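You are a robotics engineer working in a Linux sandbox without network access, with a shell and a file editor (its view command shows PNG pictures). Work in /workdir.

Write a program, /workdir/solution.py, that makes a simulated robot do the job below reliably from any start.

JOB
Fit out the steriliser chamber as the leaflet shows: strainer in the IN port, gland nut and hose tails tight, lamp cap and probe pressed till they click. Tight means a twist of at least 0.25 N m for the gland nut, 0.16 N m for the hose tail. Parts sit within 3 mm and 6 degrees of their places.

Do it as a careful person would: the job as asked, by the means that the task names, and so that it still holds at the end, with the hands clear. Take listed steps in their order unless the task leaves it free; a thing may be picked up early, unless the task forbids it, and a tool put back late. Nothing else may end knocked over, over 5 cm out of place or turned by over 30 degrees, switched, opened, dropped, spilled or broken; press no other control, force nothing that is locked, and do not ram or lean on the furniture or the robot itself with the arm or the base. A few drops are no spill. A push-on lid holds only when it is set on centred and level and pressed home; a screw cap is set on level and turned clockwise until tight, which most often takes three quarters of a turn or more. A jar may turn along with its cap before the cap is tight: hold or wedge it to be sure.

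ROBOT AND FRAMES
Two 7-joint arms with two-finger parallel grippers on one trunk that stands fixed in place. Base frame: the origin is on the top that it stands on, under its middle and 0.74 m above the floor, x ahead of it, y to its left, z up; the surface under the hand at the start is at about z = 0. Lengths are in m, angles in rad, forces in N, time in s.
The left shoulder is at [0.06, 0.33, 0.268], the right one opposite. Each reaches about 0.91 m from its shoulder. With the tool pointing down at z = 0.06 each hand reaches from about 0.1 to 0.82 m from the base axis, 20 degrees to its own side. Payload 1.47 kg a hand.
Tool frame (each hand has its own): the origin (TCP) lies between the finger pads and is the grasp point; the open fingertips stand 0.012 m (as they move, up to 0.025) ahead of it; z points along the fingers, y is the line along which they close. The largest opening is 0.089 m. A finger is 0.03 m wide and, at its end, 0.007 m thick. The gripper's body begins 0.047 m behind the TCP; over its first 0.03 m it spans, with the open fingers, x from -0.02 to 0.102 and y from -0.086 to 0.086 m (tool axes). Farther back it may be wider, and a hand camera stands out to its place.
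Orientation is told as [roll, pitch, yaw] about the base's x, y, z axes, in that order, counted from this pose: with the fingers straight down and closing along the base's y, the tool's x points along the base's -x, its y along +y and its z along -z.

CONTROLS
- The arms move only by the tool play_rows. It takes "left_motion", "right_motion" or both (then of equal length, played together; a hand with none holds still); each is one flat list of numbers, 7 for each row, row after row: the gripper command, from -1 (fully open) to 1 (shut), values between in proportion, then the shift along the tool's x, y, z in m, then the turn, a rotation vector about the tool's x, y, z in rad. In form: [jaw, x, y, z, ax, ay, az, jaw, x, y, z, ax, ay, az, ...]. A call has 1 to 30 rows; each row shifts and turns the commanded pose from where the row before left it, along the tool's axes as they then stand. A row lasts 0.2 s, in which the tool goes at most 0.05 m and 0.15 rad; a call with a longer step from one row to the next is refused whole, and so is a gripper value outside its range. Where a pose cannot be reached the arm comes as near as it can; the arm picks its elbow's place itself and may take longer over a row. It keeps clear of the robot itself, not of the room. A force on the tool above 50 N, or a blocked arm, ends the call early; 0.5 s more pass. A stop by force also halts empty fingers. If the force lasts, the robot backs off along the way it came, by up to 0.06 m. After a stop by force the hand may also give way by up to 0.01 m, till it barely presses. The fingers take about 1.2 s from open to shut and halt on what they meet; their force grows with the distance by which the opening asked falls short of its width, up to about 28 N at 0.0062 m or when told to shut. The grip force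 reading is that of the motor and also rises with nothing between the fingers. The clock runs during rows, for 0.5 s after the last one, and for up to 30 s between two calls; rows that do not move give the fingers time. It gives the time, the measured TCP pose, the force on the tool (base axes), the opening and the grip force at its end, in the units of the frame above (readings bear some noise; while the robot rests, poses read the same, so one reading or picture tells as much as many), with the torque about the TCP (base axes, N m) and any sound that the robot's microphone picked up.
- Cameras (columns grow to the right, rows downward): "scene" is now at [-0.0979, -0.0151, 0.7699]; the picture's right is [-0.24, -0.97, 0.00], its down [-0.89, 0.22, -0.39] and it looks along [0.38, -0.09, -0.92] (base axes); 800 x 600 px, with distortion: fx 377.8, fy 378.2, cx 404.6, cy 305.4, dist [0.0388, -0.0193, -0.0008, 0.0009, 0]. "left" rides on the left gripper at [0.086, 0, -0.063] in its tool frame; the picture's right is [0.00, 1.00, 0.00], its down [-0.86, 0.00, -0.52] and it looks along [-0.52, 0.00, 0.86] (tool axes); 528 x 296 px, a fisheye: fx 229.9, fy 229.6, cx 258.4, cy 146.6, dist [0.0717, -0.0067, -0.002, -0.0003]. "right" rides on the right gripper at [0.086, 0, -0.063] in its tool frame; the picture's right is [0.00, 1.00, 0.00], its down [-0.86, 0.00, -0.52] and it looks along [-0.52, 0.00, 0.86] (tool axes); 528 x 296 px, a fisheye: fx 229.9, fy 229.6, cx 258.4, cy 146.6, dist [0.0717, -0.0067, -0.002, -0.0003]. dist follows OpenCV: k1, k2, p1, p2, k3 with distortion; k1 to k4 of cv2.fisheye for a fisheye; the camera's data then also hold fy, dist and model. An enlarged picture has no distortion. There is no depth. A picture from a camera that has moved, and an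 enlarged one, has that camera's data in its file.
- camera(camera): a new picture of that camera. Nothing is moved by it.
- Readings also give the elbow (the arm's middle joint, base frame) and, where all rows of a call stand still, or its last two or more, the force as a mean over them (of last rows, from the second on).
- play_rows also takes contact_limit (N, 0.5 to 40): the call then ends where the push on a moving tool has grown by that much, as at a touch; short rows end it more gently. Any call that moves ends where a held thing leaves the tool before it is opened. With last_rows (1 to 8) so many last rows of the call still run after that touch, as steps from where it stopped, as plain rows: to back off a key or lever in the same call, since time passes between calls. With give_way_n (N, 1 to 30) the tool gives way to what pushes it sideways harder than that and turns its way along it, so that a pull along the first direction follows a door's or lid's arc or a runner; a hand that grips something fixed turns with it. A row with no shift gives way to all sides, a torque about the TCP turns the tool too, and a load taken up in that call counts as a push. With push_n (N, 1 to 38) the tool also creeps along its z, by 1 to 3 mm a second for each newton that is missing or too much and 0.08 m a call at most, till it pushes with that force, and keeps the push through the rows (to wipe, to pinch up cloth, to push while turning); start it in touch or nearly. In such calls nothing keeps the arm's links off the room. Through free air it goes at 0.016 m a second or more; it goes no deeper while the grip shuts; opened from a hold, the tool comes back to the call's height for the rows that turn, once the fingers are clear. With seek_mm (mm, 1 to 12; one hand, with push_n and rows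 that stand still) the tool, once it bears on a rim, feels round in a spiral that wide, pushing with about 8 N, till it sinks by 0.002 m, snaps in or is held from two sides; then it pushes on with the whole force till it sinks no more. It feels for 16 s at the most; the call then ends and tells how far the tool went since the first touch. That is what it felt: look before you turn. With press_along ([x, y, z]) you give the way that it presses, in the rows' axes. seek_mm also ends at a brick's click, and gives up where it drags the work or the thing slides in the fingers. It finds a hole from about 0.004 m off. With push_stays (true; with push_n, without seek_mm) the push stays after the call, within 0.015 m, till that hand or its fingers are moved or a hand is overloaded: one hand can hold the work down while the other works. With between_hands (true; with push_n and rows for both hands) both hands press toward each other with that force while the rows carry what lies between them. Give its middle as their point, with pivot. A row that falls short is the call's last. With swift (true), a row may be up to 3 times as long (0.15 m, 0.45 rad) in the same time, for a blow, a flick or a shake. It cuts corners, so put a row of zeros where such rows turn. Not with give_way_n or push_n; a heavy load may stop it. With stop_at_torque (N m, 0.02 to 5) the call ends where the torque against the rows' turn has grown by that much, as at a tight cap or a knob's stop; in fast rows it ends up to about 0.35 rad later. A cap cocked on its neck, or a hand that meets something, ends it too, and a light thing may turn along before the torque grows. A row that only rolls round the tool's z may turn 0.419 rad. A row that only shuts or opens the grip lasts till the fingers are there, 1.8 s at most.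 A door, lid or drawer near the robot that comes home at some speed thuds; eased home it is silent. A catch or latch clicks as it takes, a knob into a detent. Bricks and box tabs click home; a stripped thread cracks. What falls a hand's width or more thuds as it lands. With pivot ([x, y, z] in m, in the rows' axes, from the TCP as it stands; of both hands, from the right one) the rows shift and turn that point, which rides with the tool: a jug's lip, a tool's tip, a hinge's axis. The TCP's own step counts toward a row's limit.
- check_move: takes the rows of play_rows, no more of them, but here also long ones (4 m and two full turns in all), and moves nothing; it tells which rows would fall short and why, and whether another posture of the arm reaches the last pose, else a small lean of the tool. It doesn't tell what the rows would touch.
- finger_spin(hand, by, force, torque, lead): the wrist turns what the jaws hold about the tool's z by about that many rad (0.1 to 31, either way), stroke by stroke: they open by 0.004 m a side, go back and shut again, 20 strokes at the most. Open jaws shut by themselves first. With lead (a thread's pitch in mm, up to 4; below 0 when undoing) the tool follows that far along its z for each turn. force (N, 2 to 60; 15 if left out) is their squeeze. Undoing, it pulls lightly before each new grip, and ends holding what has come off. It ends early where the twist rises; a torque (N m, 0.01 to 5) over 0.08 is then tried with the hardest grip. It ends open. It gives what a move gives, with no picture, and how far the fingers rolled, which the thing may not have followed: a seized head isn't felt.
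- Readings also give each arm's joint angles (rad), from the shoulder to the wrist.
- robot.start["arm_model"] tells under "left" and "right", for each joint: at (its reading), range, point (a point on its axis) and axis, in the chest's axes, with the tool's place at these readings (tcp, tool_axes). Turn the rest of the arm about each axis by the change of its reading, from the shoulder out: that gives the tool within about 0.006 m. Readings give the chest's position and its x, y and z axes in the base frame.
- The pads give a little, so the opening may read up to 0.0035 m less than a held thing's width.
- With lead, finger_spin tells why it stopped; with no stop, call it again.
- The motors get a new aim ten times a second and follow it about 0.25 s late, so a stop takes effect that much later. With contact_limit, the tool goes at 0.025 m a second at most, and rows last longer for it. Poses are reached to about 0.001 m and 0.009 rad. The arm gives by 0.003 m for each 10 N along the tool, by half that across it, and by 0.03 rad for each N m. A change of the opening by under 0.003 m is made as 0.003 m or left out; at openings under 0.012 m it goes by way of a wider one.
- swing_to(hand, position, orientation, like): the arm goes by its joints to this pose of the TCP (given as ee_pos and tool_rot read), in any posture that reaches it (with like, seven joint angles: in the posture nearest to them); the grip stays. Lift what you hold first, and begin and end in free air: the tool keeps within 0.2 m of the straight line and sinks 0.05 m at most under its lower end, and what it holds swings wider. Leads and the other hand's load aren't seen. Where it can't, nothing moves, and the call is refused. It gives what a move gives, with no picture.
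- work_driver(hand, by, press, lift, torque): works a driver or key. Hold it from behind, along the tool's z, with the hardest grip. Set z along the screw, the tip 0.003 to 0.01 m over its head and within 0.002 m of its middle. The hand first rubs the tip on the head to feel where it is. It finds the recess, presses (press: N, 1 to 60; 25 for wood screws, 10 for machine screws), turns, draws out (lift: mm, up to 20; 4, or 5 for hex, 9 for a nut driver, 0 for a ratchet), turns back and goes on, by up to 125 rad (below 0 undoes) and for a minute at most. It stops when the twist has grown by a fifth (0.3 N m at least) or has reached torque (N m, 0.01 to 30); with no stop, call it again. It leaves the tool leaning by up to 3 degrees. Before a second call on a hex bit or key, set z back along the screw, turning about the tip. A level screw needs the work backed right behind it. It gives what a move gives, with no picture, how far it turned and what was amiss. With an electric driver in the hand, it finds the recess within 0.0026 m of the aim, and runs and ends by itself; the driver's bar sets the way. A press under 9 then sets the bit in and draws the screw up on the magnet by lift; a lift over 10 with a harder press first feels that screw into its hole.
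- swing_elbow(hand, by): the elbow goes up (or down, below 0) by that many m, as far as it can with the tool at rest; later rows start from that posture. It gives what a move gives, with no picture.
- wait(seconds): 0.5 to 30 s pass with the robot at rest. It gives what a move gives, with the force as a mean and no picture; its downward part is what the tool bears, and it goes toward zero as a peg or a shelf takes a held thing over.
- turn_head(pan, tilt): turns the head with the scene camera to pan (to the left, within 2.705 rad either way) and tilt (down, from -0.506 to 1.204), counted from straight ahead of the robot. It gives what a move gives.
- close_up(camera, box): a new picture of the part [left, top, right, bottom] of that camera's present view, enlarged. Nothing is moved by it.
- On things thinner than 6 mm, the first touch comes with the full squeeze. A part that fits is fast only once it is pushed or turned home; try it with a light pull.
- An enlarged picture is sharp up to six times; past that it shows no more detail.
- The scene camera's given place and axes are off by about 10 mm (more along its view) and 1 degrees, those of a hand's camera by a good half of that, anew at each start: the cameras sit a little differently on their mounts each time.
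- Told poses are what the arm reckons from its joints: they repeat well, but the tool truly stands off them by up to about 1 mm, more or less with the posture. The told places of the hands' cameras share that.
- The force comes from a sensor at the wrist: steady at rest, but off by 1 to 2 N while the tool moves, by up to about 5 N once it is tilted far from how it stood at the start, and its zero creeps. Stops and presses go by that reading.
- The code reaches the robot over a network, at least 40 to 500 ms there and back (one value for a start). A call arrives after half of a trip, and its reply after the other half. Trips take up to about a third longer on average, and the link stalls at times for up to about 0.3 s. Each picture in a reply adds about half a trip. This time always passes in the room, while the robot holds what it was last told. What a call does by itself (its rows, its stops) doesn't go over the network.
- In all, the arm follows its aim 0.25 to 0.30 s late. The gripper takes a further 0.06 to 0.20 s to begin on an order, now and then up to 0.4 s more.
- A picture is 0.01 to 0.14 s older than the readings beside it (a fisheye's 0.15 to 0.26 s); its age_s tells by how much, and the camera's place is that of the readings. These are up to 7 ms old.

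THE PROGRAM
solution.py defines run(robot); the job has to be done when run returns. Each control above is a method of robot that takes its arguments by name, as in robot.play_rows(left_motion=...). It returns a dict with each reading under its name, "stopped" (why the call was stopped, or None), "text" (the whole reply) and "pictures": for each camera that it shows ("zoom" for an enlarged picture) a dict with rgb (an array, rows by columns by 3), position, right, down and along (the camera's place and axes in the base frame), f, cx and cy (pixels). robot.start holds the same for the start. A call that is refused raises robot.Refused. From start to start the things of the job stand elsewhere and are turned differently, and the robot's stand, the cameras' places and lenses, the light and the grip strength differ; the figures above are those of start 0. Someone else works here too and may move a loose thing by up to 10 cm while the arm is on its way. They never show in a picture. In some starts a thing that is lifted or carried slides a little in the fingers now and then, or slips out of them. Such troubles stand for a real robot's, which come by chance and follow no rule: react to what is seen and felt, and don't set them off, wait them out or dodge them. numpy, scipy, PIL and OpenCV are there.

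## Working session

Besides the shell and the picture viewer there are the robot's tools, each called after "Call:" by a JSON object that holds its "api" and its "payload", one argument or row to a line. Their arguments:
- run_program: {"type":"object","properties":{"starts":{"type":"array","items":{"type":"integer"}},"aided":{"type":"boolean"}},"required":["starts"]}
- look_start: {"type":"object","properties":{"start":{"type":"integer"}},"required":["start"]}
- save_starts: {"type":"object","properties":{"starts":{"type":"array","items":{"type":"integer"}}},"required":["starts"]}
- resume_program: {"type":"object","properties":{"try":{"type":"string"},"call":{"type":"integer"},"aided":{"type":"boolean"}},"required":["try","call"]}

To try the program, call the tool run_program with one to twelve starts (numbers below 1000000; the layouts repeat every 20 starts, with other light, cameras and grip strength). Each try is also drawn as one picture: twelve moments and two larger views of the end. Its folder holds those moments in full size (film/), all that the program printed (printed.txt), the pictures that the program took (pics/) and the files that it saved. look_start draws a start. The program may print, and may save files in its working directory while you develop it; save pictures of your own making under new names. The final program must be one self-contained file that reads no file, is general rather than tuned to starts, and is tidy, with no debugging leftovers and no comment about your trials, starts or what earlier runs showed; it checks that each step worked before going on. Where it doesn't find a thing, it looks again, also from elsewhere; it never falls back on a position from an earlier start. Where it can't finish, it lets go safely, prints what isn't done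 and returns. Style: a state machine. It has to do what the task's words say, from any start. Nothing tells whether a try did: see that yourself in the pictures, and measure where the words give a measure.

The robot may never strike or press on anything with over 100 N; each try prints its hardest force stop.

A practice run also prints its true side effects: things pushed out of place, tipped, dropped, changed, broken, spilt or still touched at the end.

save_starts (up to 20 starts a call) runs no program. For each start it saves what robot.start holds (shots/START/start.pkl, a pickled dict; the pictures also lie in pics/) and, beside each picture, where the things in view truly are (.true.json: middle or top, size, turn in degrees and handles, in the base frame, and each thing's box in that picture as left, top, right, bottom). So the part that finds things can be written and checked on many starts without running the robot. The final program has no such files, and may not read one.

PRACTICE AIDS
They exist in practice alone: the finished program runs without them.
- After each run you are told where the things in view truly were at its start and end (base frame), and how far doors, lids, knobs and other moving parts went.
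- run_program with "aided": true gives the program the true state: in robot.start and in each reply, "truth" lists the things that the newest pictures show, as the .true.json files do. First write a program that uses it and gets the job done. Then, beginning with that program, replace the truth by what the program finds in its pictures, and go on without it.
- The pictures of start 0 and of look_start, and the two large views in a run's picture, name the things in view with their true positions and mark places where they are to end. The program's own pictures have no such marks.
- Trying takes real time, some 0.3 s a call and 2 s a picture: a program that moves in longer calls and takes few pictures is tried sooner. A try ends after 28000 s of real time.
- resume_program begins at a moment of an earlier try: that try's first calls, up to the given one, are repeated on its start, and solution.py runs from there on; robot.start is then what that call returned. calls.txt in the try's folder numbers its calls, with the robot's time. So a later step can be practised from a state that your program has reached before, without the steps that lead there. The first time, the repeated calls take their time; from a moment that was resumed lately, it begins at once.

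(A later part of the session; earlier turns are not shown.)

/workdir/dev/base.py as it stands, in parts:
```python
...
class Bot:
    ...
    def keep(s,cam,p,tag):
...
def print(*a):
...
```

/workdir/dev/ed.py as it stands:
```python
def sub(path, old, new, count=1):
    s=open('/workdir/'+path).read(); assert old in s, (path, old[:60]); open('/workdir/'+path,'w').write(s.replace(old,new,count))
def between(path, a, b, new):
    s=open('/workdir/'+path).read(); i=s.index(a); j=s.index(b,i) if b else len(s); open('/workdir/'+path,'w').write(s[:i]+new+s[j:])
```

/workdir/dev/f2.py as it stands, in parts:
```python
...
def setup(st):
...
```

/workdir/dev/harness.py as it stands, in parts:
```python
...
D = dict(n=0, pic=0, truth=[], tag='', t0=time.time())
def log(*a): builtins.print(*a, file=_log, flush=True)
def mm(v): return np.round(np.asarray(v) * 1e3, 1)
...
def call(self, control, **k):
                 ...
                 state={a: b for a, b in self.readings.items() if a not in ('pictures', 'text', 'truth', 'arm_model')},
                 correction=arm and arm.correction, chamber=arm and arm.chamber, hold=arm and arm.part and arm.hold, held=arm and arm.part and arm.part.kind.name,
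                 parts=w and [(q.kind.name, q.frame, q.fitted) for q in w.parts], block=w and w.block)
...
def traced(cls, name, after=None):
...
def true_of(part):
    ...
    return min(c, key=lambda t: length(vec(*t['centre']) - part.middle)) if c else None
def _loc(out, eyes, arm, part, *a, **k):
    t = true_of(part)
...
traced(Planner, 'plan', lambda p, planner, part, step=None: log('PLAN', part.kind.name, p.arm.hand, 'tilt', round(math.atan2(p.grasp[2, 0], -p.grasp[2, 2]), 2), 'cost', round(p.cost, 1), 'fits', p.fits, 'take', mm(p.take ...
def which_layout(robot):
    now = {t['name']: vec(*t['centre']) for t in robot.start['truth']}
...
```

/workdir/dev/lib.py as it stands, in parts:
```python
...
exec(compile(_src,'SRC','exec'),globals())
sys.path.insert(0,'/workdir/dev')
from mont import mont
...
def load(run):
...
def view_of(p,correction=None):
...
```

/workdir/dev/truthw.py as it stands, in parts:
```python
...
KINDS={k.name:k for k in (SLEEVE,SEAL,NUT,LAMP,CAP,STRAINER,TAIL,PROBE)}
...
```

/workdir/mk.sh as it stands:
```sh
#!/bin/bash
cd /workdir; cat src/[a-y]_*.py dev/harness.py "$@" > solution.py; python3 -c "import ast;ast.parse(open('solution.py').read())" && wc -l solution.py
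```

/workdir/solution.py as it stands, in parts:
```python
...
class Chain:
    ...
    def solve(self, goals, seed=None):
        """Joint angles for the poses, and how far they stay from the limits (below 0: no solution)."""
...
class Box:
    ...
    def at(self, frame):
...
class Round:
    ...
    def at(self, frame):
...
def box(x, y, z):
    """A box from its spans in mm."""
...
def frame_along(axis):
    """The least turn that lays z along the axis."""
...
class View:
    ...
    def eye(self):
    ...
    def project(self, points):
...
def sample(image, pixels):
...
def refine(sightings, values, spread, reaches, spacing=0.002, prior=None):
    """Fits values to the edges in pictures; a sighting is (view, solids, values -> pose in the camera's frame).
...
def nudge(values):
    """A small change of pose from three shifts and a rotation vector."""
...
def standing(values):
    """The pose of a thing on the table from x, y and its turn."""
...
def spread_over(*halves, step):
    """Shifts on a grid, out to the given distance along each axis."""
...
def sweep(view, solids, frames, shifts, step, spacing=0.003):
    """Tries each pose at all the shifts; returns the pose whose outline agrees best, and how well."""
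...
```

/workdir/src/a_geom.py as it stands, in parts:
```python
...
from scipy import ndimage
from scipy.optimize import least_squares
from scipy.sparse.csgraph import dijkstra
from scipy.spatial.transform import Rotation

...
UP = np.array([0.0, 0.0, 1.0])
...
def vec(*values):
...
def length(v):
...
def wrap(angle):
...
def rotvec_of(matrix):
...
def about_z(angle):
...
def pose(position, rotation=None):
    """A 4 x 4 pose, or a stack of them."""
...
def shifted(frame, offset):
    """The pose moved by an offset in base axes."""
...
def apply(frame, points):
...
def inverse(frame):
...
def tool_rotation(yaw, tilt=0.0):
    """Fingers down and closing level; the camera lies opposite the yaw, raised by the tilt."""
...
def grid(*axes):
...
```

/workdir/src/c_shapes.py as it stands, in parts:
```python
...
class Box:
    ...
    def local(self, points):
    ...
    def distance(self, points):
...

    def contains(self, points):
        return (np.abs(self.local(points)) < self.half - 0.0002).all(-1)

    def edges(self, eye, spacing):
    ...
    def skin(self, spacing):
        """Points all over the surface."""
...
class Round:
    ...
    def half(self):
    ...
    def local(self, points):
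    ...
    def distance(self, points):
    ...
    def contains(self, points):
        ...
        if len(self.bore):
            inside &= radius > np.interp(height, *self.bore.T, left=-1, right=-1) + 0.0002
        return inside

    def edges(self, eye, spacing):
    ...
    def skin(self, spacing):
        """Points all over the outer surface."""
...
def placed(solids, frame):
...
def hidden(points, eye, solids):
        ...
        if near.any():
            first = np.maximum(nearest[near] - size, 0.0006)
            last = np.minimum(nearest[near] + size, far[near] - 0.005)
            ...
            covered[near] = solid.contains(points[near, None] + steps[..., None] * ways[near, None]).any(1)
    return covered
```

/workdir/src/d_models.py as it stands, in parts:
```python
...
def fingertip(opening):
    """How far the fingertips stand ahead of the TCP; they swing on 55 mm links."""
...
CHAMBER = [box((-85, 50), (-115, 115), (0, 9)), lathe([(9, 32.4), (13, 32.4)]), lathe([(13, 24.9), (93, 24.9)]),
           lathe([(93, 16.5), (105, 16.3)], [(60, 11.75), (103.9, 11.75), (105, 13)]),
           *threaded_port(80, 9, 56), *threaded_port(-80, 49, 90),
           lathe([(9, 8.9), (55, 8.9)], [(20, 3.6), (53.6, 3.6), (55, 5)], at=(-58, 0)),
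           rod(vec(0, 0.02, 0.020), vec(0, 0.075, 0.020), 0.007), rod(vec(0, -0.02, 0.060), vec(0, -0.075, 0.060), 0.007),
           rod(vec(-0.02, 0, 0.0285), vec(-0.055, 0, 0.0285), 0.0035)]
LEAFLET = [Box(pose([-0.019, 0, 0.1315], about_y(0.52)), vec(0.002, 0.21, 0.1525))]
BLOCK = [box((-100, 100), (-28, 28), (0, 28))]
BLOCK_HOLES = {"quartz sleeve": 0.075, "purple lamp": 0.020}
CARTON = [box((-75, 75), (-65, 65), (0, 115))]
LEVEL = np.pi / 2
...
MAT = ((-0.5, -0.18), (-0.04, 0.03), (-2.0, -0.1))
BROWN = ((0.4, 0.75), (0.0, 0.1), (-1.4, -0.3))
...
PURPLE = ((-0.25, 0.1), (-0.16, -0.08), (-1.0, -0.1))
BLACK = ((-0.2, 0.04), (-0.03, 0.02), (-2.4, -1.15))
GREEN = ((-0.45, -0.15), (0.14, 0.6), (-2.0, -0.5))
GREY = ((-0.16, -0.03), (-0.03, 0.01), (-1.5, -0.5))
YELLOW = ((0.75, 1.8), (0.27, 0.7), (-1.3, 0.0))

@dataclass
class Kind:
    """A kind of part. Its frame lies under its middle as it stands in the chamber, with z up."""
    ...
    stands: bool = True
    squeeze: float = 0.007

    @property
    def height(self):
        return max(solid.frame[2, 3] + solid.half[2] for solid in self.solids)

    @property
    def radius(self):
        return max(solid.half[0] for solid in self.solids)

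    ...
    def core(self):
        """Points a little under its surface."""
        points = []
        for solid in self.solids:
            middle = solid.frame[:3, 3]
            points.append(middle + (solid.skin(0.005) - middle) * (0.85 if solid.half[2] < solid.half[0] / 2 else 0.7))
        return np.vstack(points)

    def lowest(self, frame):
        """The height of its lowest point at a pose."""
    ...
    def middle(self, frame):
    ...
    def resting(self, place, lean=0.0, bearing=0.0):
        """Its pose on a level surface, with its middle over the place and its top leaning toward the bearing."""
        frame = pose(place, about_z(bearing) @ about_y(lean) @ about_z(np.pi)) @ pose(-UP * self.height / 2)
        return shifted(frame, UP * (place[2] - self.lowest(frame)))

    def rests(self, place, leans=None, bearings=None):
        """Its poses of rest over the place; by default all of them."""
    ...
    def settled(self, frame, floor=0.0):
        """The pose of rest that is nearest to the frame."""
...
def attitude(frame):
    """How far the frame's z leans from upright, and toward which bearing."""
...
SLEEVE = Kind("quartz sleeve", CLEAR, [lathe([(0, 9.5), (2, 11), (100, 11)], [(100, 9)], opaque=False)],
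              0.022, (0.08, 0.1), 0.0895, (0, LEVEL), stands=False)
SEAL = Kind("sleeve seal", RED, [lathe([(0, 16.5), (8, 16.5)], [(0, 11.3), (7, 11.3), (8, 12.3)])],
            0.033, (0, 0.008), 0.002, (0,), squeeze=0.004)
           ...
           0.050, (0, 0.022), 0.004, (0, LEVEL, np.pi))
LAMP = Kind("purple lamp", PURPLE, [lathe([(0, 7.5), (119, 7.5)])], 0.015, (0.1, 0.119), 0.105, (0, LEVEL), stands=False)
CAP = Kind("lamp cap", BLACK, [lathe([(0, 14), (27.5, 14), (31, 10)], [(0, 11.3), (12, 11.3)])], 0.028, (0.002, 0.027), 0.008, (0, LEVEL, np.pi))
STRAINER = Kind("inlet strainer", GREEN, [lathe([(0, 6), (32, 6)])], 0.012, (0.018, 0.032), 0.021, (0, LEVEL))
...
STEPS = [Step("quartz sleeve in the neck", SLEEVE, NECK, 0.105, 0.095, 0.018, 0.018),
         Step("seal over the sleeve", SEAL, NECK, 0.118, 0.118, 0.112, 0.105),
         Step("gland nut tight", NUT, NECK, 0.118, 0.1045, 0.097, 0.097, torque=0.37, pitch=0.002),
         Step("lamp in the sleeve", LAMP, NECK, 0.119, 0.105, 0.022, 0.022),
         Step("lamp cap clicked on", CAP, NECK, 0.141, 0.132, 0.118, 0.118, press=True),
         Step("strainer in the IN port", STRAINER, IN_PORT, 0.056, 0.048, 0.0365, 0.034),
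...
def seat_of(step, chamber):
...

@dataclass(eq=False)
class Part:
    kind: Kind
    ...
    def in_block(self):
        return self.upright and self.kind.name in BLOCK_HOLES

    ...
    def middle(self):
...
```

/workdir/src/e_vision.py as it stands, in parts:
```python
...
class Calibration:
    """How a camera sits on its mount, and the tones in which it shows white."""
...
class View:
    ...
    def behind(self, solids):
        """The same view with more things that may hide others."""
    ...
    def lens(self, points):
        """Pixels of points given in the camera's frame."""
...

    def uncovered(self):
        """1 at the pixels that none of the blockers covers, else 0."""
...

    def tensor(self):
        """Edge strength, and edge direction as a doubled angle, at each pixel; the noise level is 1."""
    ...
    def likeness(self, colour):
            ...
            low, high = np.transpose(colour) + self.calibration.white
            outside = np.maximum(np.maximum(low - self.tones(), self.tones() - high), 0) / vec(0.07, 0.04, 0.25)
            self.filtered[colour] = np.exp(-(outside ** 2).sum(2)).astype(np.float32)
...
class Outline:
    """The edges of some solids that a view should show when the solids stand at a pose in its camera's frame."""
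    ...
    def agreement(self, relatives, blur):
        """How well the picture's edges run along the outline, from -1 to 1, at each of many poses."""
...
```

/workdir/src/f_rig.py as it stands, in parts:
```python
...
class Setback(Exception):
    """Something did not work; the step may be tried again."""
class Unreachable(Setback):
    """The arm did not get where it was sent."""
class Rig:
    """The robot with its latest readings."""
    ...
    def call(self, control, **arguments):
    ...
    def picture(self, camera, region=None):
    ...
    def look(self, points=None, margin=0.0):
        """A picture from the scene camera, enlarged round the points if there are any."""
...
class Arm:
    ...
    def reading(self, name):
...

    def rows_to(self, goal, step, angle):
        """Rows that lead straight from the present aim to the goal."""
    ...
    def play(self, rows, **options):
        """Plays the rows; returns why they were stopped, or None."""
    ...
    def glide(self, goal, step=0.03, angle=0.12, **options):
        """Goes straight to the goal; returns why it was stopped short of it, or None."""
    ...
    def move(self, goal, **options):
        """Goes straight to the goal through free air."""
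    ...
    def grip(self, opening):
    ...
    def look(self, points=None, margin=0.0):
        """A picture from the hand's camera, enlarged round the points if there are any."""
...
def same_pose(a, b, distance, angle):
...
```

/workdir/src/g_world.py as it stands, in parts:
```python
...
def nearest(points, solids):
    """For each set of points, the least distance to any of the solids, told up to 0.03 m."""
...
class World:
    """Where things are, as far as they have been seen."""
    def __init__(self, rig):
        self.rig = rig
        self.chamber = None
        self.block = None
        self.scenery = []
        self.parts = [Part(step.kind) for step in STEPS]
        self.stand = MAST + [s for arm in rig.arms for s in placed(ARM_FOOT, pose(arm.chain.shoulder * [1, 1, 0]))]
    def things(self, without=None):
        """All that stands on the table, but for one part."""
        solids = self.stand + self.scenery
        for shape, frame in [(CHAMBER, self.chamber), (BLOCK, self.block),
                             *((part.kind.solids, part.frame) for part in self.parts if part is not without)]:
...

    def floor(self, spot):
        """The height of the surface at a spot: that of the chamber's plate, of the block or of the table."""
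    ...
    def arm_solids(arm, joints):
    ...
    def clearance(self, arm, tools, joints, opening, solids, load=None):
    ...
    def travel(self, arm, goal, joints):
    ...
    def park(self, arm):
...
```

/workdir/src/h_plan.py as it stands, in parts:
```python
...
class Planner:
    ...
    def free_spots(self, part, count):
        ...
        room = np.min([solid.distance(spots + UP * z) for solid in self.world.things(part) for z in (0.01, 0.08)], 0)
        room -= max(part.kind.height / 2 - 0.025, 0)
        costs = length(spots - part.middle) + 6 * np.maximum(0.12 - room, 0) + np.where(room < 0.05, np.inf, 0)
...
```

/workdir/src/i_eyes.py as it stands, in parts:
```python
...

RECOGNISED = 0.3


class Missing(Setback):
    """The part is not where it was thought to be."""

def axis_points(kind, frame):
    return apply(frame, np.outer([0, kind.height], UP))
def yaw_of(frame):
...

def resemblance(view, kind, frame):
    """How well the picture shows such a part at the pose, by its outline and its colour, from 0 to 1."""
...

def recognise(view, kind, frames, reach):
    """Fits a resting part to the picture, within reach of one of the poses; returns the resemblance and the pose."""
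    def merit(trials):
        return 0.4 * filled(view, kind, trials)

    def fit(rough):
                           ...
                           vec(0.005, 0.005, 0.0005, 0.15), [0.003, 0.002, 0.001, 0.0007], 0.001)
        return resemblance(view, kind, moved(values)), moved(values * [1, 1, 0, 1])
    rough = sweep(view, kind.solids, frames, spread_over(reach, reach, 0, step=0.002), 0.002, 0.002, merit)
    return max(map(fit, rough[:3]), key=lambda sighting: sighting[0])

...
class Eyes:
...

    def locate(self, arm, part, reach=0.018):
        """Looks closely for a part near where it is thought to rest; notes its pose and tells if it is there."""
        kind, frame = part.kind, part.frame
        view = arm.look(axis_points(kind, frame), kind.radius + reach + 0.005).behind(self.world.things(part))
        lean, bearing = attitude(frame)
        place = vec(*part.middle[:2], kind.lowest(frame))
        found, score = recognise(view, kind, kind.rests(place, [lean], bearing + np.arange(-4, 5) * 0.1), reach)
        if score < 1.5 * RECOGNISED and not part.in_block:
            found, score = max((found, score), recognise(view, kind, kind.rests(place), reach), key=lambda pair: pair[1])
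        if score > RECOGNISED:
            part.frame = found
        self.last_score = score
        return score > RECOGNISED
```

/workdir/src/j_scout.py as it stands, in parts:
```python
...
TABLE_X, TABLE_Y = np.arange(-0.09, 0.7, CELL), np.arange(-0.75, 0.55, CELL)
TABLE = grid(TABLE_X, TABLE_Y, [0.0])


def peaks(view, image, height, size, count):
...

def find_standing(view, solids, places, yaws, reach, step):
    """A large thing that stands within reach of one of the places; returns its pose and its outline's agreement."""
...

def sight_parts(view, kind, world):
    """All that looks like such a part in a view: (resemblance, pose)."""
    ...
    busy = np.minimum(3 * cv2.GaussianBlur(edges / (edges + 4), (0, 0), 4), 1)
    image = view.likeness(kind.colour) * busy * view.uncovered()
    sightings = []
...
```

```bash
cd /workdir && cat > /tmp/p3.py <<'E'
import sys; sys.path.insert(0,'/workdir/dev')
from ed import *
V='src/e_vision.py'
between(V,'    def uncovered(self):','    def tensor(self):','''    def covered(self, solids):
        """1 at the pixels that one of the solids covers, else 0."""
        mask = np.zeros(self.rgb.shape[:2], np.uint8)
        for solid in solids:
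            points = (solid.skin(max(solid.half.max() / 5, 0.004)) - self.eye) @ self.frame[:3, :3]
            if solid.opaque and (points[:, 2] > 0.01).any():
                pixels = np.clip(self.lens(points[points[:, 2] > 0.01]), -2e4, 2e4).astype(np.int32)
                cv2.fillConvexPoly(mask, cv2.convexHull(pixels), 1)
        return mask

''')
sub(V,'vec(0.07, 0.04, 0.25)','vec(0.045, 0.03, 0.25)')
M='src/d_models.py'
sub(M,'GREY = ((-0.16, -0.03), (-0.03, 0.01), (-1.5, -0.5))','GREY = ((-0.15, -0.085), (-0.03, 0.0), (-1.5, -0.5))')
sub(M,'BLACK = ((-0.2, 0.04), (-0.03, 0.02), (-2.4, -1.15))','BLACK = ((-0.05, 0.04), (-0.03, 0.02), (-2.4, -0.85))')
I='src/i_eyes.py'
between(I,'def resemblance','def recognise','''def standing_out(view, kind, frame):
    """By how much more the part's colour shows within its outline than just round it."""
    shape = view.covered(placed(kind.solids, frame))
    millimetres = 1000 * length(kind.middle(frame) - view.eye) / view.focal[0] * cv2.distanceTransform(1 - shape, cv2.DIST_L2, 3)
    far = length(kind.middle(frame) - view.eye)
    free = view.covered([solid for solid in view.blockers if length(solid.frame[:3, 3] - view.eye) < far]) == 0
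    inside, around = free & (shape > 0), free & (millimetres > 1.2) & (millimetres < 4)
    likeness = view.likeness(kind.colour)
    return likeness[inside].mean() - likeness[around].mean() if inside.any() and around.any() else 0.0


def resemblance(view, kind, frame):
    """How well the picture shows such a part at the pose, by its outline and its colour, from 0 to 1."""
    relative = inverse(view.frame) @ frame
    outline = Outline(view, kind.solids, relative, 0.001).agreement(relative[None], 0.0005)[0]
    return float(outline if kind is SLEEVE else outline * np.clip(standing_out(view, kind, frame) / 0.45, 0, 1))


''')
sub('src/j_scout.py','busy * view.uncovered()','busy * (1 - view.covered(view.blockers))')
E
python3 /tmp/p3.py;  cd dev; export OMP_NUM_THREADS=1; python3 f2.py "range(5)" > /tmp/a.txt 2>&1 & python3 f2.py "range(5,10)" > /tmp/b.txt 2>&1; wait; cat /tmp/a.txt /tmp/b.txt
```

```text
0 30: seal 0.95(1) /0.02 nut 0.87(0) /0.00 cap 0.91(1) /0.17 stra 0.19(12!) /0.00 tail 0.34(1) /0.21 tail 0.36(1) /0.21 prob 0.35(4!) /0.47 
1 37: seal 0.95(2) /0.02 nut 0.90(1) /0.00 cap 0.89(1) /0.72 stra 0.85(2) /0.03 tail 0.26(3!) /0.15 tail 0.46(2) /0.15 prob 0.06(14!) /0.55 
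2 27: seal 0.96(0) /0.00 nut 0.83(1) /0.05 cap 0.76(1) /0.67 stra 0.85(0) /0.00 tail 0.38(1) /0.22 tail 0.59(2) /0.22 prob 0.52(1) /0.00 
3 36: seal 0.93(0) /0.09 nut 0.85(0) /0.00 cap 0.86(0) /0.73 stra 0.85(1) /0.00 tail 0.66(1) /0.31 tail 0.55(1) /0.31 prob 0.67(0) /0.00 
4 47: seal 0.94(1) /0.10 nut 0.85(1) /0.00 cap 0.83(1) /0.46 stra 0.86(3) /0.00 tail 0.62(2) /0.17 tail 0.34(1) /0.17 prob 0.64(2) /0.00 
5 31: seal 0.96(1) /0.00 nut 0.88(0) /0.00 cap 0.85(1) /0.24 stra 0.83(2) /0.00 tail 0.58(1) /0.28 tail 0.48(1) /0.28 prob 0.52(2) /0.27 
6 26: seal 0.95(1) /0.11 nut 0.91(1) /0.24 cap 0.84(0) /0.24 stra 0.87(1) /0.00 tail 0.33(3!) /0.20 tail 0.55(1) /0.20 prob 0.67(1!) /0.00 
7 33: seal 0.95(1) /0.00 nut 0.83(1) /0.00 cap 0.81(2) /0.39 stra 0.86(1) /0.00 tail 0.54(2) /0.35 tail 0.43(1) /0.35 prob 0.56(1) /0.00 
8 36: seal 0.93(1) /0.04 nut 0.81(1) /0.28 cap 0.87(1) /0.67 stra 0.83(0) /0.12 tail 0.61(2) /0.26 tail 0.44(2) /0.26 prob 0.54(1) /0.00 
9 45: seal 0.92(1) /0.01 nut 0.82(2) /0.00 cap 0.92(0) /0.27 stra 0.72(1) /0.00 tail 0.48(2) /0.23 tail 0.57(2) /0.23 prob 0.51(2) /0.00 
```

```bash
cd /workdir/dev; python3 f4.py "temperature probe" "[0,1,5,6]" 2; cp ../pics/m.png ../pics/m1.png; python3 f4.py "lamp cap" "[1,2,3,8]" 3; python3 -c "
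import cv2,numpy as np
a=cv2.imread('../pics/m1.png');b=cv2.imread('../pics/m.png');cv2.imwrite('../pics/m.png',np.hstack([a,b]))"
```

```text
(no output)
```

View /workdir/pics/m.png

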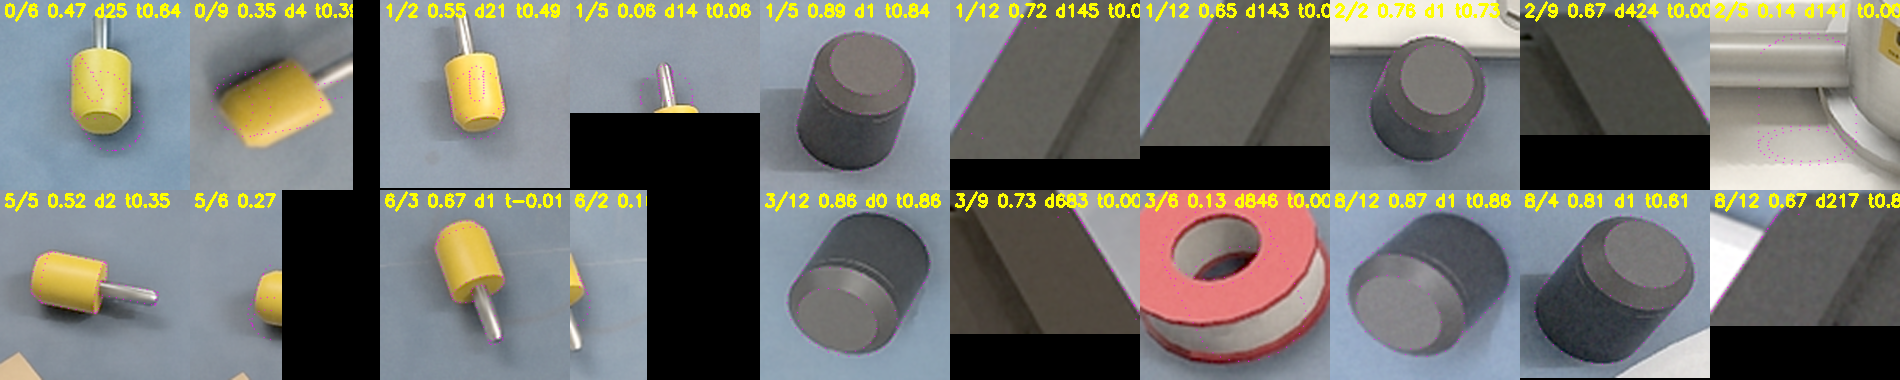

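```bash
cd /workdir/dev; cat > f8.py <<'E'
from f2 import *
P,w,truth=setup(1); base=w.stand+w.scenery+placed(CHAMBER[1:],w.chamber)
v=view_of(P[12]).behind(base)
for s,f in sight_parts(v,CAP,w):
    rel=inverse(v.frame)@f; o=Outline(v,CAP.solids,rel,0.001); print(round(s,2),CAP.middle(f),len(o.points),o.shown,o.agreement(rel[None],0.0005),standing_out(v,CAP,f))
E
python3 f8.py
```

```text
0.16 [ 0.2608 -0.6613  0.014 ] 310 1.0 [0.4621] 0.15894781
0.65 [ 0.3126 -0.2489  0.014 ] 178 0.5668789808917197 [0.7225] 0.4054246
0.72 [ 0.3121 -0.254   0.014 ] 179 0.5700636942675159 [0.7273] 0.44605416
```

```bash
cd /workdir && cat > /tmp/p4.py <<'E'
import sys; sys.path.insert(0,'/workdir/dev')
from ed import *
C='src/c_shapes.py'
sub(C,'''    def contains(self, points):
        return (np.abs(self.local(points)) < self.half - 0.0002).all(-1)
''','''    def blocks(self, points, ways, first, last):
        """Which rays from the points run through it, between the first and the last distance."""
        ends = (vec(-1, 1)[:, None, None] * (self.half - 0.0002) - self.local(points)) / (ways @ self.frame[:3, :3] + 1e-12)
        return np.maximum(ends.min(0).max(1), first) < np.minimum(ends.max(0).min(1), last)
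''')
sub(C,'''    def contains(self, points):
        radius, height = self.local(points)
        inside''','''    def blocks(self, points, ways, first, last):
        """Which rays from the points run through it, between the first and the last distance."""
        steps = first[:, None] + np.outer(np.maximum(last - first, 0), np.linspace(0, 1, 40) ** 1.5)
        radius, height = self.local(points[:, None] + steps[..., None] * ways[:, None])
        inside''')
sub(C,'''left=-1, right=-1) + 0.0002
        return inside
''','''left=-1, right=-1) + 0.0002
        return inside.any(1)
''')
between(C,'            first = np.maximum(nearest[near]','    return covered','''            covered[near] = solid.blocks(points[near], ways[near], np.maximum(nearest[near] - size, 0.0006),
                                         np.minimum(nearest[near] + size, far[near] - 0.005))
''')
M='src/d_models.py'
sub(M,'''        """Points a little under its surface."""
        points = []
        for solid in self.solids:
            middle = solid.frame[:3, 3]
            points.append(middle + (solid.skin(0.005) - middle) * (0.85 if solid.half[2] < solid.half[0] / 2 else 0.7))
        return np.vstack(points)
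''','''        """Points within its coloured body; a thin pin is bare metal."""
        return np.vstack([solid.frame[:3, 3] * 0.15 + solid.skin(0.005) * 0.85 for solid in self.solids if solid.half[0] > 0.003])
''')
I='src/i_eyes.py'
sub(I,'''    return likeness[inside].mean() - likeness[around].mean() if inside.any() and around.any() else 0.0
''','''    if inside.sum() <= 0.3 * shape.sum() or not around.any():
        return 0.0
    return likeness[inside].mean() - likeness[around].mean()
''')
sub(I,'''        return 0.4 * filled(view, kind, trials)
''','''        return 0.4 * filled(view, kind, trials) - unusual(trials[0])

    def unusual(frame):
        return 0.06 * (frame[2, 2] < -0.7)
''')
sub(I,'return resemblance(view, kind, moved(values)), moved','return resemblance(view, kind, moved(values)) - unusual(rough), moved')
sub(I,'rough[:3]','rough[:4]')
E
python3 /tmp/p4.py; grep -n "contains" src/*; cd dev; export OMP_NUM_THREADS=1; python3 f2.py "range(5)" > /tmp/a.txt 2>&1 & python3 f2.py "range(5,10)" > /tmp/b.txt 2>&1; wait; cat /tmp/a.txt /tmp/b.txt
```

```text
0 27: seal 0.95(1) /0.02 nut 0.87(0) /0.00 cap 0.91(1) /0.14 stra -- /0.00 tail 0.34(1) /0.28 tail 0.36(1) /0.28 prob 0.63(1) /0.00 
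1 32: seal 0.95(2) /0.02 nut 0.90(1) /0.00 cap 0.89(1) /0.25 stra 0.85(2) /0.00 tail 0.26(3!) /0.15 tail 0.46(2) /0.15 prob 0.57(2) /0.00 
2 23: seal 0.96(0) /0.00 nut 0.83(1) /0.05 cap 0.76(1) /0.15 stra 0.85(0) /0.00 tail 0.38(1) /0.22 tail 0.63(2) /0.22 prob 0.50(0) /0.00 
3 35: seal 0.93(0) /0.09 nut 0.85(0) /0.00 cap 0.86(0) /0.10 stra 0.85(1) /0.00 tail 0.66(1) /0.31 tail 0.55(1) /0.31 prob 0.67(0) /0.00 
4 49: seal 0.94(1) /0.10 nut 0.85(1) /0.00 cap 0.83(1) /0.26 stra 0.86(3) /0.00 tail 0.62(1) /0.16 tail 0.34(1) /0.16 prob 0.64(2) /0.00 
5 27: seal 0.96(1) /0.00 nut 0.88(0) /0.36 cap 0.85(1) /0.24 stra 0.83(2) /0.00 tail 0.58(1) /0.28 tail 0.62(1) /0.28 prob 0.52(2) /0.27 
6 26: seal 0.95(1) /0.11 nut 0.91(1) /0.24 cap 0.84(0) /0.16 stra 0.87(1) /0.00 tail 0.33(3!) /0.20 tail 0.55(1) /0.20 prob 0.67(1!) /0.00 
7 33: seal 0.95(1) /0.00 nut 0.83(1) /0.00 cap 0.81(2) /0.21 stra 0.86(1) /0.00 tail 0.54(2) /0.35 tail 0.43(1) /0.35 prob 0.56(1) /0.00 
8 39: seal 0.93(1) /0.04 nut 0.81(1) /0.28 cap 0.87(1) /0.21 stra 0.83(0) /0.00 tail 0.61(2) /0.26 tail 0.47(3) /0.26 prob 0.54(1) /0.00 
9 51: seal 0.92(1) /0.01 nut 0.82(2) /0.00 cap 0.92(0) /0.27 stra 0.72(1) /0.00 tail 0.48(2) /0.25 tail 0.57(2) /0.25 prob 0.51(2) /0.00 
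```

```bash
cd /workdir && cat > /tmp/p5.py <<'E'
import sys; sys.path.insert(0,'/workdir/dev')
from ed import *
M='src/d_models.py'
sub(M,'''        frame = pose(place, about_z(bearing) @''','''        bearing = bearing if math.sin(lean) > 0.1 else 0.0
        frame = pose(place, about_z(bearing) @''')
sub(M,'''BLOCK_HOLES = {"quartz sleeve": 0.075, "purple lamp": 0.020}
''','')
sub(M,'''    squeeze: float = 0.007
''','''    squeeze: float = 0.007
    hole: float = 0.0   # how far from the middle of the block its hole lies
''')
sub(M,'@dataclass\nclass Kind','@dataclass(eq=False)\nclass Kind')
sub(M,'0.0895, (0, LEVEL), stands=False)','0.0895, (0, LEVEL), stands=False, hole=0.075)')
sub(M,'0.105, (0, LEVEL), stands=False)','0.105, (0, LEVEL),\n            stands=False, hole=0.020)')
sub(M,'return self.upright and self.kind.name in BLOCK_HOLES','return self.upright and self.kind.hole > 0')
I='src/i_eyes.py'
between(I,'    def locate(self',None,'''    def locate(self, arm, part, reach=0.018):
        """Looks closely for a part near where it is thought to rest; notes its pose and tells if it is there."""
        kind, frame = part.kind, part.frame
        view = arm.look(axis_points(kind, frame), kind.radius + reach + 0.005).behind(self.world.things(part))
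        lean, bearing = attitude(frame)
        place = vec(*part.middle[:2], kind.lowest(frame))
        sightings = [recognise(view, kind, kind.rests(place, [lean], bearing + np.arange(-4, 5) * 0.1), reach)]
        if sightings[0].score < CERTAIN and not part.in_block:
            sightings.append(recognise(view, kind, kind.rests(place), reach))
        best = max(sightings, key=lambda sighting: sighting.score)
        if best.score > RECOGNISED:
            part.frame = best.frame
        return best.score > RECOGNISED

    def holds(self, arm):
        """Whether the part is still between the fingers; the soft seal does not show in their opening."""
        kind, frame = arm.part.kind, arm.aim @ arm.hold
        if kind is not SEAL:
            return arm.width > kind.width - 0.004
        return filled(arm.look(axis_points(kind, frame), kind.radius + 0.01), kind, frame[None])[0] > 0.25

    def built(self):
        """The chamber's solids with the parts that are in it, in its own frame."""
        return CHAMBER + [solid for step, part in zip(STEPS, self.world.parts) if part.fitted
                          for solid in placed(part.kind.solids, seat_of(step, np.eye(4)))]

    def chamber_in(self, view, arm):
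        """The chamber's pose as this very picture shows it."""
        to_camera = inverse(view.frame)
        shift, _ = refine([(view, self.built(), lambda v: to_camera @ shifted(arm.chamber, v))], np.zeros(3),
                          vec(0.002, 0.002, 0.0007), [0.003, 0.0015, 0.0008], 0.001)
        return shifted(arm.chamber, shift)

    def measure(self, arm, step):
        """With a part held over its place: notes how it lies in the hand, and returns where its way in begins."""
        kind, entry = arm.part.kind, vec(*step.place, step.entry)[None]
        points = np.vstack([axis_points(kind, arm.aim @ arm.hold), apply(arm.chamber, entry) - UP * 0.02])
        view = arm.look(points, kind.radius + 0.012)
        arm.hold = self.hold_in(view.behind(placed(self.built(), arm.chamber)), arm)
        view = view.behind(placed(kind.solids, view.tool @ arm.hold))
        chamber = self.chamber_in(view, arm)
        mouth = apply(chamber, entry)[0]
        return mouth + self.sleeve_lean(view, chamber) if kind is SEAL else mouth

    @staticmethod
    def hold_in(view, arm):
        """The held part's pose in the tool frame; between the pads it may have slid and tipped."""
        kind, to_camera = arm.part.kind, inverse(view.frame) @ view.tool
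        pads = pose(UP * (fingertip(kind.width) - 0.006))

        def moved(values, hold):
            return pads @ nudge(values) @ inverse(pads) @ hold

        def fit(hold):
            values, share = refine([(view, kind.solids, lambda v: to_camera @ moved(v, hold))], np.zeros(6),
                                   vec(0.0015, 0.0003, 0.0015, 0.005, 0.05, 0.005), [0.003, 0.002, 0.0012, 0.0008], 0.001)
            return share, moved(values, hold)
        share, hold = fit(arm.hold)
        if share < 0.45:
            tipped = [view.tool @ moved(np.eye(6)[4] * tip, arm.hold) for tip in np.arange(-8, 9) * 0.04]
            slides = spread_over(0.006, 0, 0.009, step=0.001) @ view.tool[:3, :3].T
            slid_share, slid = fit(inverse(view.tool) @ sweep(view, kind.solids, tipped, slides, 0.001, 0.001)[0])
            if slid_share > share + 0.08:
                share, hold = slid_share, slid
        D['share'] = share
        return hold

    @staticmethod
    def sleeve_lean(view, chamber):
        """How far the top of the sleeve, which stands loosely in the neck, is off the neck's axis."""
        seat, view = seat_of(STEPS[0], chamber), view.behind(placed(CHAMBER, chamber))
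        shift, _ = refine([(view, SLEEVE.solids, lambda v: inverse(view.frame) @ shifted(seat, v))], np.zeros(3),
                          vec(0.001, 0.001, 0.0002), [0.002, 0.001, 0.0006], 0.0007)
        return shift * [1, 1, 0]

    def inspect(self, arm, step):
        """The pose of the step's part in the chamber, or None if it is not seen there."""
        kind, seat = step.kind, seat_of(step, arm.chamber)
        view = arm.look(apply(seat, UP[None] * max(kind.height - 0.015, 0)), kind.radius + 0.03)
        chamber = self.chamber_in(view.behind(placed(kind.solids, seat)), arm)
        view, seat = view.behind(placed(self.built(), chamber)), seat_of(step, chamber)
        heights = np.outer(np.arange(-0.002, step.entry - step.home + 0.004, 0.001)[:30], UP)
        rough = sweep(view, kind.solids, [seat], heights, 0.0015, 0.001)[0]
        values, share = refine([(view, kind.solids, lambda v: inverse(view.frame) @ shifted(rough, v))], np.zeros(3),
                               vec(0.0005, 0.0005, 0.002), [0.002, 0.0012, 0.0008], 0.001)
        D['share'] = share
        return shifted(rough, values) if share > 0.25 else None
''')
sub(I,'''RECOGNISED = 0.3

''','''RECOGNISED, CERTAIN = 0.28, 0.45


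@dataclass
class Sighting:
    score: float
    kind: Kind
    frame: np.ndarray
    close: bool = False

    @property
    def middle(self):
        return self.kind.middle(self.frame)

''')
sub(I,'''one of the poses; returns the resemblance and the pose."""''','''one of the poses."""''')
sub(I,'return resemblance(view, kind, moved(values)) - unusual(rough), moved(values * [1, 1, 0, 1])','return Sighting(resemblance(view, kind, moved(values)) - unusual(rough), kind, moved(values * [1, 1, 0, 1]))')
sub(I,'key=lambda sighting: sighting[0])','key=lambda sighting: sighting.score)')
between(I,'class Missing','def axis_points','')
S='src/j_scout.py'
between(S,'def sight_parts',None,'''class Scout:
    """Finds the things on the table, with the scene camera and, where that is not enough, with the hands' cameras."""

    def __init__(self, world, eyes):
        self.world, self.rig, self.eyes = world, world.rig, eyes

    def clear_the_view(self):
        for arm in self.rig.arms:
            self.world.park(arm)
        return [solid for arm in self.rig.arms for solid in self.world.arm_solids(arm, arm.joints)[:4]]

    def look_round(self):
        """A first look, which is exact enough to move the arms over the table."""
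        world, rig = self.world, self.rig
        world.scenery = [box((0, 900), (-700, 600), (0, 150)), box((450, 900), (-500, 400), (0, 275))]
        self.clear_the_view()
        for pan in (0.0, -0.25, 0.25):
            rig.call("turn_head", pan=pan, tilt=1.1)
            view = rig.look()
            world.leaflet, leaflet = find_standing(view, LEAFLET, [(0.6, -0.05)], np.arange(-7, 8) * 0.04, (0.2, 0.33), 0.006)
            world.chamber, chamber = find_standing(view.behind(placed(LEAFLET, world.leaflet)), CHAMBER, [(0.32, -0.03)],
                                                   np.arange(-3, 4) * 0.06, (0.17, 0.3), 0.005)
            if min(leaflet, chamber) > RECOGNISED:
                rig.calibration.white = white_of(view, world.chamber)
                self.find_boxes(view)
                world.scenery += [box((0, 900), (-700, 600), (0, 50))]
                if world.block is not None:
                    world.scenery += placed([box((-110, 110), (-35, 35), (0, 130))], world.block)
                return
        raise Setback("the chamber and its leaflet are not to be seen")

    def calibrate(self):
        """Finds how the scene camera sits, from the chamber whose place the hands have measured."""
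        chamber = self.world.chamber
        self.rig.calibration = Calibration()
        view = self.rig.look(chamber[:3, 3] + UP * 0.04, 0.15)
        found = sweep(view, CHAMBER, [chamber], spread_over(0.054, 0.054, 0, step=0.003), 0.003, 0.004)[0]
        values, _ = refine([(view, CHAMBER, lambda v: inverse(view.told @ nudge(v)) @ chamber)],
                           np.r_[(chamber - found)[:3, 3] @ view.frame[:3, :3], 0, 0, 0], np.repeat([0.012, 0.017], 3),
                           [0.005, 0.003, 0.002, 0.001], prior=np.zeros(6))
        view.frame = view.told @ nudge(values)
        self.rig.calibration = Calibration(nudge(values), white_of(view, chamber))
        leaflet = self.world.leaflet
        self.world.leaflet, _ = find_standing(self.rig.look(), LEAFLET, [leaflet[:2, 3]],
                                              yaw_of(leaflet) + np.arange(-2, 3) * 0.03, (0.06, 0.06), 0.004)

    def find_boxes(self, view):
        """The wooden block and the carton."""
        view = view.behind(placed(LEAFLET, self.world.leaflet))
        brown = view.likeness(BROWN) * (1 - view.covered(view.blockers))
        yaws = np.arange(0, np.pi, 0.07)
        block, score = find_standing(view, BLOCK, peaks(view, brown, 0.028, 0.1, 3), yaws, (0.04, 0.04), 0.004, BROWN)
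        self.world.block = block if score > RECOGNISED else None
        carton, score = find_standing(view, CARTON, peaks(view, brown, 0.08, 0.15, 2), yaws, (0.06, 0.06), 0.006, BROWN)
        self.world.scenery = placed(CARTON, carton) if score > RECOGNISED else []

    def sight(self, view, kinds):
        """All that looks like one of these kinds of part in an enlarged picture."""
        world, edges = self.world, view.tensor()[..., 0]
        busy = np.minimum(3 * cv2.GaussianBlur(edges / (edges + 4), (0, 0), 4), 1) * (1 - view.covered(view.blockers))
        sightings = []
        for kind in kinds:
            if kind.hole and world.block is not None:
                for spot in apply(world.block, np.array([[kind.hole, 0, 0.006], [-kind.hole, 0, 0.006]])):
                    if view.visible(spot[None] + UP * kind.height)[0]:
                        sightings.append(recognise(view.behind(placed(BLOCK, world.block)), kind, [kind.resting(spot)], 0.004))
            if not kind.hole or kind in world.dropped:
                for spot in peaks(view, view.likeness(kind.colour) * busy, kind.radius, kind.width, 4):
                    spot[2] = world.floor(spot)
                    frames = kind.rests(spot, [LEVEL] if kind.hole else None)
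                    sightings.append(recognise(view, kind, frames, 0.01 + kind.height / 4))
        return [sighting for sighting in sightings if sighting.score > 0.6 * RECOGNISED]

    @staticmethod
    def assign(sightings, parts):
        """Gives each part the best sighting of its kind, and no place to two parts."""
        chosen = {}
        for sighting in sorted(sightings, key=lambda sighting: -sighting.score):
            waiting = [part for part in parts if part.kind is sighting.kind and part not in chosen]
            if waiting and not any(length((sighting.middle - other.middle)[:2]) < 0.7 * (sighting.kind.radius + other.kind.radius)
                                   for other in chosen.values()):
                chosen[waiting[0]] = sighting
        for part in parts:
            part.frame = chosen[part].frame if part in chosen else None
        return chosen

    def overview(self):
        """Enlarged pictures of the whole table from the scene camera and from the parked hands."""
        world, rig = self.world, self.rig
        arms = self.clear_the_view()
        self.find_boxes(rig.look())
        views = [rig.look(spot, 0.19).behind(arms) for spot in grid([0.12, 0.42], [-0.5, -0.23, 0.04, 0.31], [0.0])]
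        views += [arm.look(vec(x, 0.5 * arm.chain.side, 0), 0.15) for arm in rig.arms for x in (0.07, 0.28)]
        return [view.behind(world.upright_things()) for view in views]

    def look_over(self, spot):
        """A picture of a spot from a hand above it, as steeply as can be, or None."""
        for tilt in (-0.3, 0.0, 0.3):
            options = [(reach, arm) for arm in self.rig.arms
                       if (reach := self.eyes.vantage(arm, spot, SPINS[::2], [tilt], 0.32))]
            for reach, arm in sorted(options, key=lambda option: option[0].cost):
                try:
                    self.world.park(self.rig.other(arm))
                    self.world.travel(arm, reach.tool, reach.joints)
                    return arm.look(spot, 0.11).behind(self.world.upright_things())
                except Unreachable:
                    continue
        return None

    def chart(self, views):
        """Notes where something else than the mat shows; returns how much each place calls for a closer look."""
        seen, bare = np.zeros((2, len(COARSE)), bool)
        solids = self.world.things()
        for view in views:
            visible = view.behind(solids).visible(COARSE)
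            seen |= visible
            bare |= visible & (view.at(view.likeness(MAT), COARSE) > 0.3)
        foreign = ndimage.binary_opening((seen & ~bare).reshape(COARSE_SHAPE), np.ones((2, 2))).ravel()
        self.world.foreign = COARSE[foreign]
        free = np.min([solid.distance(COARSE + UP * 0.015) for solid in solids], 0) > 0
        within = (np.abs(COARSE[:, 0] - 0.28) < 0.3) & (np.abs(COARSE[:, 1] + 0.1) < 0.55) & (COARSE[:, 0] < self.reach_x())
        return np.where(seen, 0.03, 1.0) * free * within * ~foreign

    def reach_x(self):
        """Nothing lies behind the leaflet."""
        across = (COARSE - self.world.leaflet[:3, 3]) @ self.world.leaflet[:3, 1]
        return np.where(np.abs(across) < 0.25, self.world.leaflet[0, 3] - 0.09, np.inf)

    def find_parts(self, needed):
        """Finds all loose parts, and searches on for the needed one; tells whether that one was found."""
        parts = [part for part in self.world.parts if not part.fitted]
        kinds = list(dict.fromkeys(part.kind for part in parts))
        views = self.overview()
        sightings = [sighting for view in views for sighting in self.sight(view, kinds)]
        chosen = self.assign(sightings, parts)
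        calling = self.chart(views)
        for looks in range(20):
            doubtful = [sighting for sighting in chosen.values() if sighting.score < CERTAIN and not sighting.close]
            if doubtful:
                spot = doubtful[0].middle
            elif len(chosen) < len(parts) and (needed not in chosen or looks < 5):
                spot = COARSE[ndimage.gaussian_filter(calling.reshape(COARSE_SHAPE), 4).argmax()]
            else:
                break
            calling[length(COARSE - spot) < 0.1] *= 0.01
            view = self.look_over(spot)
            closer = self.sight(view, kinds) if view else doubtful[:1]
            for sighting in closer:
                sighting.close = True
            sightings = [sighting for sighting in sightings if not doubtful or length(sighting.middle - spot) > 0.03]
            sightings += [sighting for sighting in closer if sighting.score > RECOGNISED]
            chosen = self.assign(sightings, parts)
        return needed in chosen
''')
sub(S,'''TABLE = grid(TABLE_X, TABLE_Y, [0.0])
''','''TABLE = grid(TABLE_X, TABLE_Y, [0.0])
COARSE, COARSE_SHAPE = grid(TABLE_X[::3], TABLE_Y[::3], [0.0]), (len(TABLE_X[::3]), -1)
''')
between(S,'def find_standing','class Scout','''def find_standing(view, solids, places, yaws, reach, step, colour=None):
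    """A large thing that stands within reach of one of the places; returns its pose and how well it is seen there."""
    frames = [standing([*place[:2], yaw]) for place in places for yaw in yaws]
    if not frames:
        return None, 0.0
    core = 0.1 * solids[0].frame[:3, 3] + 0.9 * solids[0].skin(0.03)

    def tinted(trials):
        return sample(view.likeness(colour), view.project(apply(trials, core))).mean(-1) if colour else np.ones(len(trials))
    found = sweep(view, solids, frames, spread_over(*reach, 0, step=step), step, 2.5 * step, tinted)[0]
    values, _ = refine([(view, solids, lambda v: inverse(view.frame) @ standing(v))], [*found[:2, 3], yaw_of(found)],
                       vec(0.02, 0.02, 0.1), [2 * step, step, 0.003], 0.005)
    found, relative = standing(values), inverse(view.frame) @ standing(values)
    return found, Outline(view, solids, relative, 0.005).agreement(relative[None], 0.002)[0] * tinted(found[None])[0]


''')
W='src/g_world.py'
between(W,'        self.chamber = None\n','        self.parts =','''        self.chamber = self.leaflet = self.block = None
        self.scenery = []
        self.foreign = np.zeros((0, 3))     # places where there is no bare mat
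        self.dropped = set()                # kinds of part that have left the fingers on the way
''')
sub(W,'[(CHAMBER, self.chamber), (BLOCK, self.block),','[(CHAMBER, self.chamber), (LEAFLET, self.leaflet), (BLOCK, self.block),')
sub(W,'''    def floor(self, spot):''','''    def upright_things(self):
        """The fixed things that a loose part cannot lie on."""
        fitted = [solid for part in self.parts if part.fitted for solid in placed(part.kind.solids, part.frame)]
        return self.stand + self.scenery + placed(LEAFLET, self.leaflet) + placed(CHAMBER[1:], self.chamber) + fitted

    def floor(self, spot):''')
sub('src/h_plan.py','''        room -= max(''','''        if len(self.world.foreign):
            room = np.minimum(room, 0.02 + KDTree(self.world.foreign).query(spots)[0])
        room -= max(''')
sub('src/a_geom.py','from scipy.optimize import least_squares\n','')
sub('src/a_geom.py','from scipy.spatial.transform','from scipy.spatial import KDTree\nfrom scipy.spatial.transform')
E
python3 /tmp/p5.py; cat > src/k_hands.py <<'E'


# ---------------------------------------------------------------- what the hands do

STILL = [np.zeros(6)] * 2


def feel_to(arm, goal, limit=4.0, step=0.0015):
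    """Goes slowly to the goal; tells whether it touched something on the way."""
    stopped = arm.glide(goal, step=step, contact_limit=limit)
    if stopped and "left the tool" in stopped:
        raise Setback(f"the {arm.hand} hand lost what it held")
    return bool(stopped)


def lower(arm, depth, limit=4.0, step=0.0015):
    return depth > 0 and feel_to(arm, shifted(arm.aim, -UP * depth), limit, step)


def rise(arm, height):
    arm.move(shifted(arm.aim, UP * height))


def foot_of(arm):
    """The height of the held part's foot."""
    return (arm.tool @ arm.hold)[2, 3]


def upright_at(arm, foot):
    """The aim that stands the held part upright with its foot at the point."""
    held = arm.aim @ arm.hold
    return pose(foot, frame_along(held[:3, 2]).T @ held[:3, :3]) @ inverse(arm.hold)


def seek(arm):
    """Lets the arm feel round for the hole that the held part bears beside."""
    arm.play(STILL, push_n=8, seek_mm=4, press_along=(-UP @ arm.aim[:3, :3]).tolist())
    arm.aim = arm.tool


class Hands:
    def __init__(self, world, planner, eyes):
        self.world, self.planner, self.eyes = world, planner, eyes

    def approach(self, part, plan):
        """Goes to the part and looks at it and its neighbours; tells whether the planned grip still suits."""
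        arm, expected = plan.arm, part.frame
        self.world.park(self.world.rig.other(arm))
        arm.grip(plan.opening)
        self.world.travel(arm, plan.take.above, plan.take.joints)
        if not self.eyes.locate(arm, part):
            raise Setback(f"the {part.kind.name} is not where it was")
        for other in self.world.parts:
            if other is not part and not other.fitted and other.frame is not None and length(other.middle - part.middle) < 0.08:
                self.eyes.locate(arm, other, 0.01)
        tool = part.frame @ inverse(expected) @ plan.take.tool
        reach = same_pose(tool, plan.take.tool, 0.025, 0.3) and self.planner.best(
            arm, tool[None], plan.opening, self.planner.lift_for(part), part)
        if not reach or reach.cost > plan.take.cost + 0.8:
            return False
        plan.take = reach
        return True

    def take(self, part, plan):
        arm, kind, reach = plan.arm, part.kind, plan.take
        arm.move(reach.above)
        if feel_to(arm, reach.tool, step=0.003):
            raise Setback(f"the fingers met something on the way to the {kind.name}")
        if kind is SEAL:
            arm.grip(kind.width + 0.008)
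            if lower(arm, 0.006, 2.5, 0.0007):
                rise(arm, 0.0012)
        arm.grip(kind.width - kind.squeeze)
        if kind is not SEAL and abs(arm.width - kind.width) > 0.0035:
            raise Setback(f"the fingers did not close on the {kind.name}")
        arm.part, arm.hold = part, inverse(plan.grasp)
        if part.in_block:
            lower(arm, 0)
        arm.move(reach.above, step=0.012)
        self.make_sure(arm)

    def make_sure(self, arm):
        if not self.eyes.holds(arm):
            raise Setback(f"the {arm.part.kind.name} is not in the hand")

    def carry(self, arm, reach):
        self.world.travel(arm, reach.above, reach.joints)
        self.make_sure(arm)

    @staticmethod
    def let_go(arm):
        part, arm.part = arm.part, None
        part.frame = arm.tool @ arm.hold
        arm.grip(part.kind.width + 0.008)

    def set_down(self, arm, reach):
        """Lowers the held part from above the reach until it bears, and leaves it there."""
        part = arm.part
        near = shifted(reach.tool, 0.2 * (reach.above - reach.tool)[:3, 3])
        if feel_to(arm, near, step=0.003) and part.kind.hole:
            seek(arm)
        feel_to(arm, shifted(reach.tool, UP * -0.004), 2.5)
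        self.let_go(arm)
        part.frame = part.kind.settled(part.frame, max(part.kind.lowest(reach.tool @ arm.hold), 0))
        part.moves += 1
        arm.move(reach.above)

    def line_up(self, arm, step):
        """Brings the held part upright to just over its way in; returns where that begins."""
        for _ in range(3):
            mouth = self.eyes.measure(arm, step)
            goal = upright_at(arm, mouth + UP * 0.014)
            if same_pose(goal, arm.aim, 0.003, 0.02):
                break
            arm.move(goal)
        arm.move(upright_at(arm, mouth + UP * 0.004))
        return mouth

    def insert(self, arm, step, deep):
        """Lowers the held part into its place until its foot is that deep or it bears; returns the place."""
        for _ in range(3):
            mouth = self.line_up(arm, step)
            over, inside = arm.aim, step.inside + mouth[2] - step.entry
            if step.kind is SEAL:
                lower(arm, foot_of(arm) - mouth[2] + 0.0005, 2.5, 0.0007)
                return mouth
            for _ in range(2):
                if lower(arm, foot_of(arm) - max(inside - 0.004, deep)) and foot_of(arm) > inside:
                    seek(arm)
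                else:
                    break
            if foot_of(arm) < inside:
                if not step.torque and not step.press:
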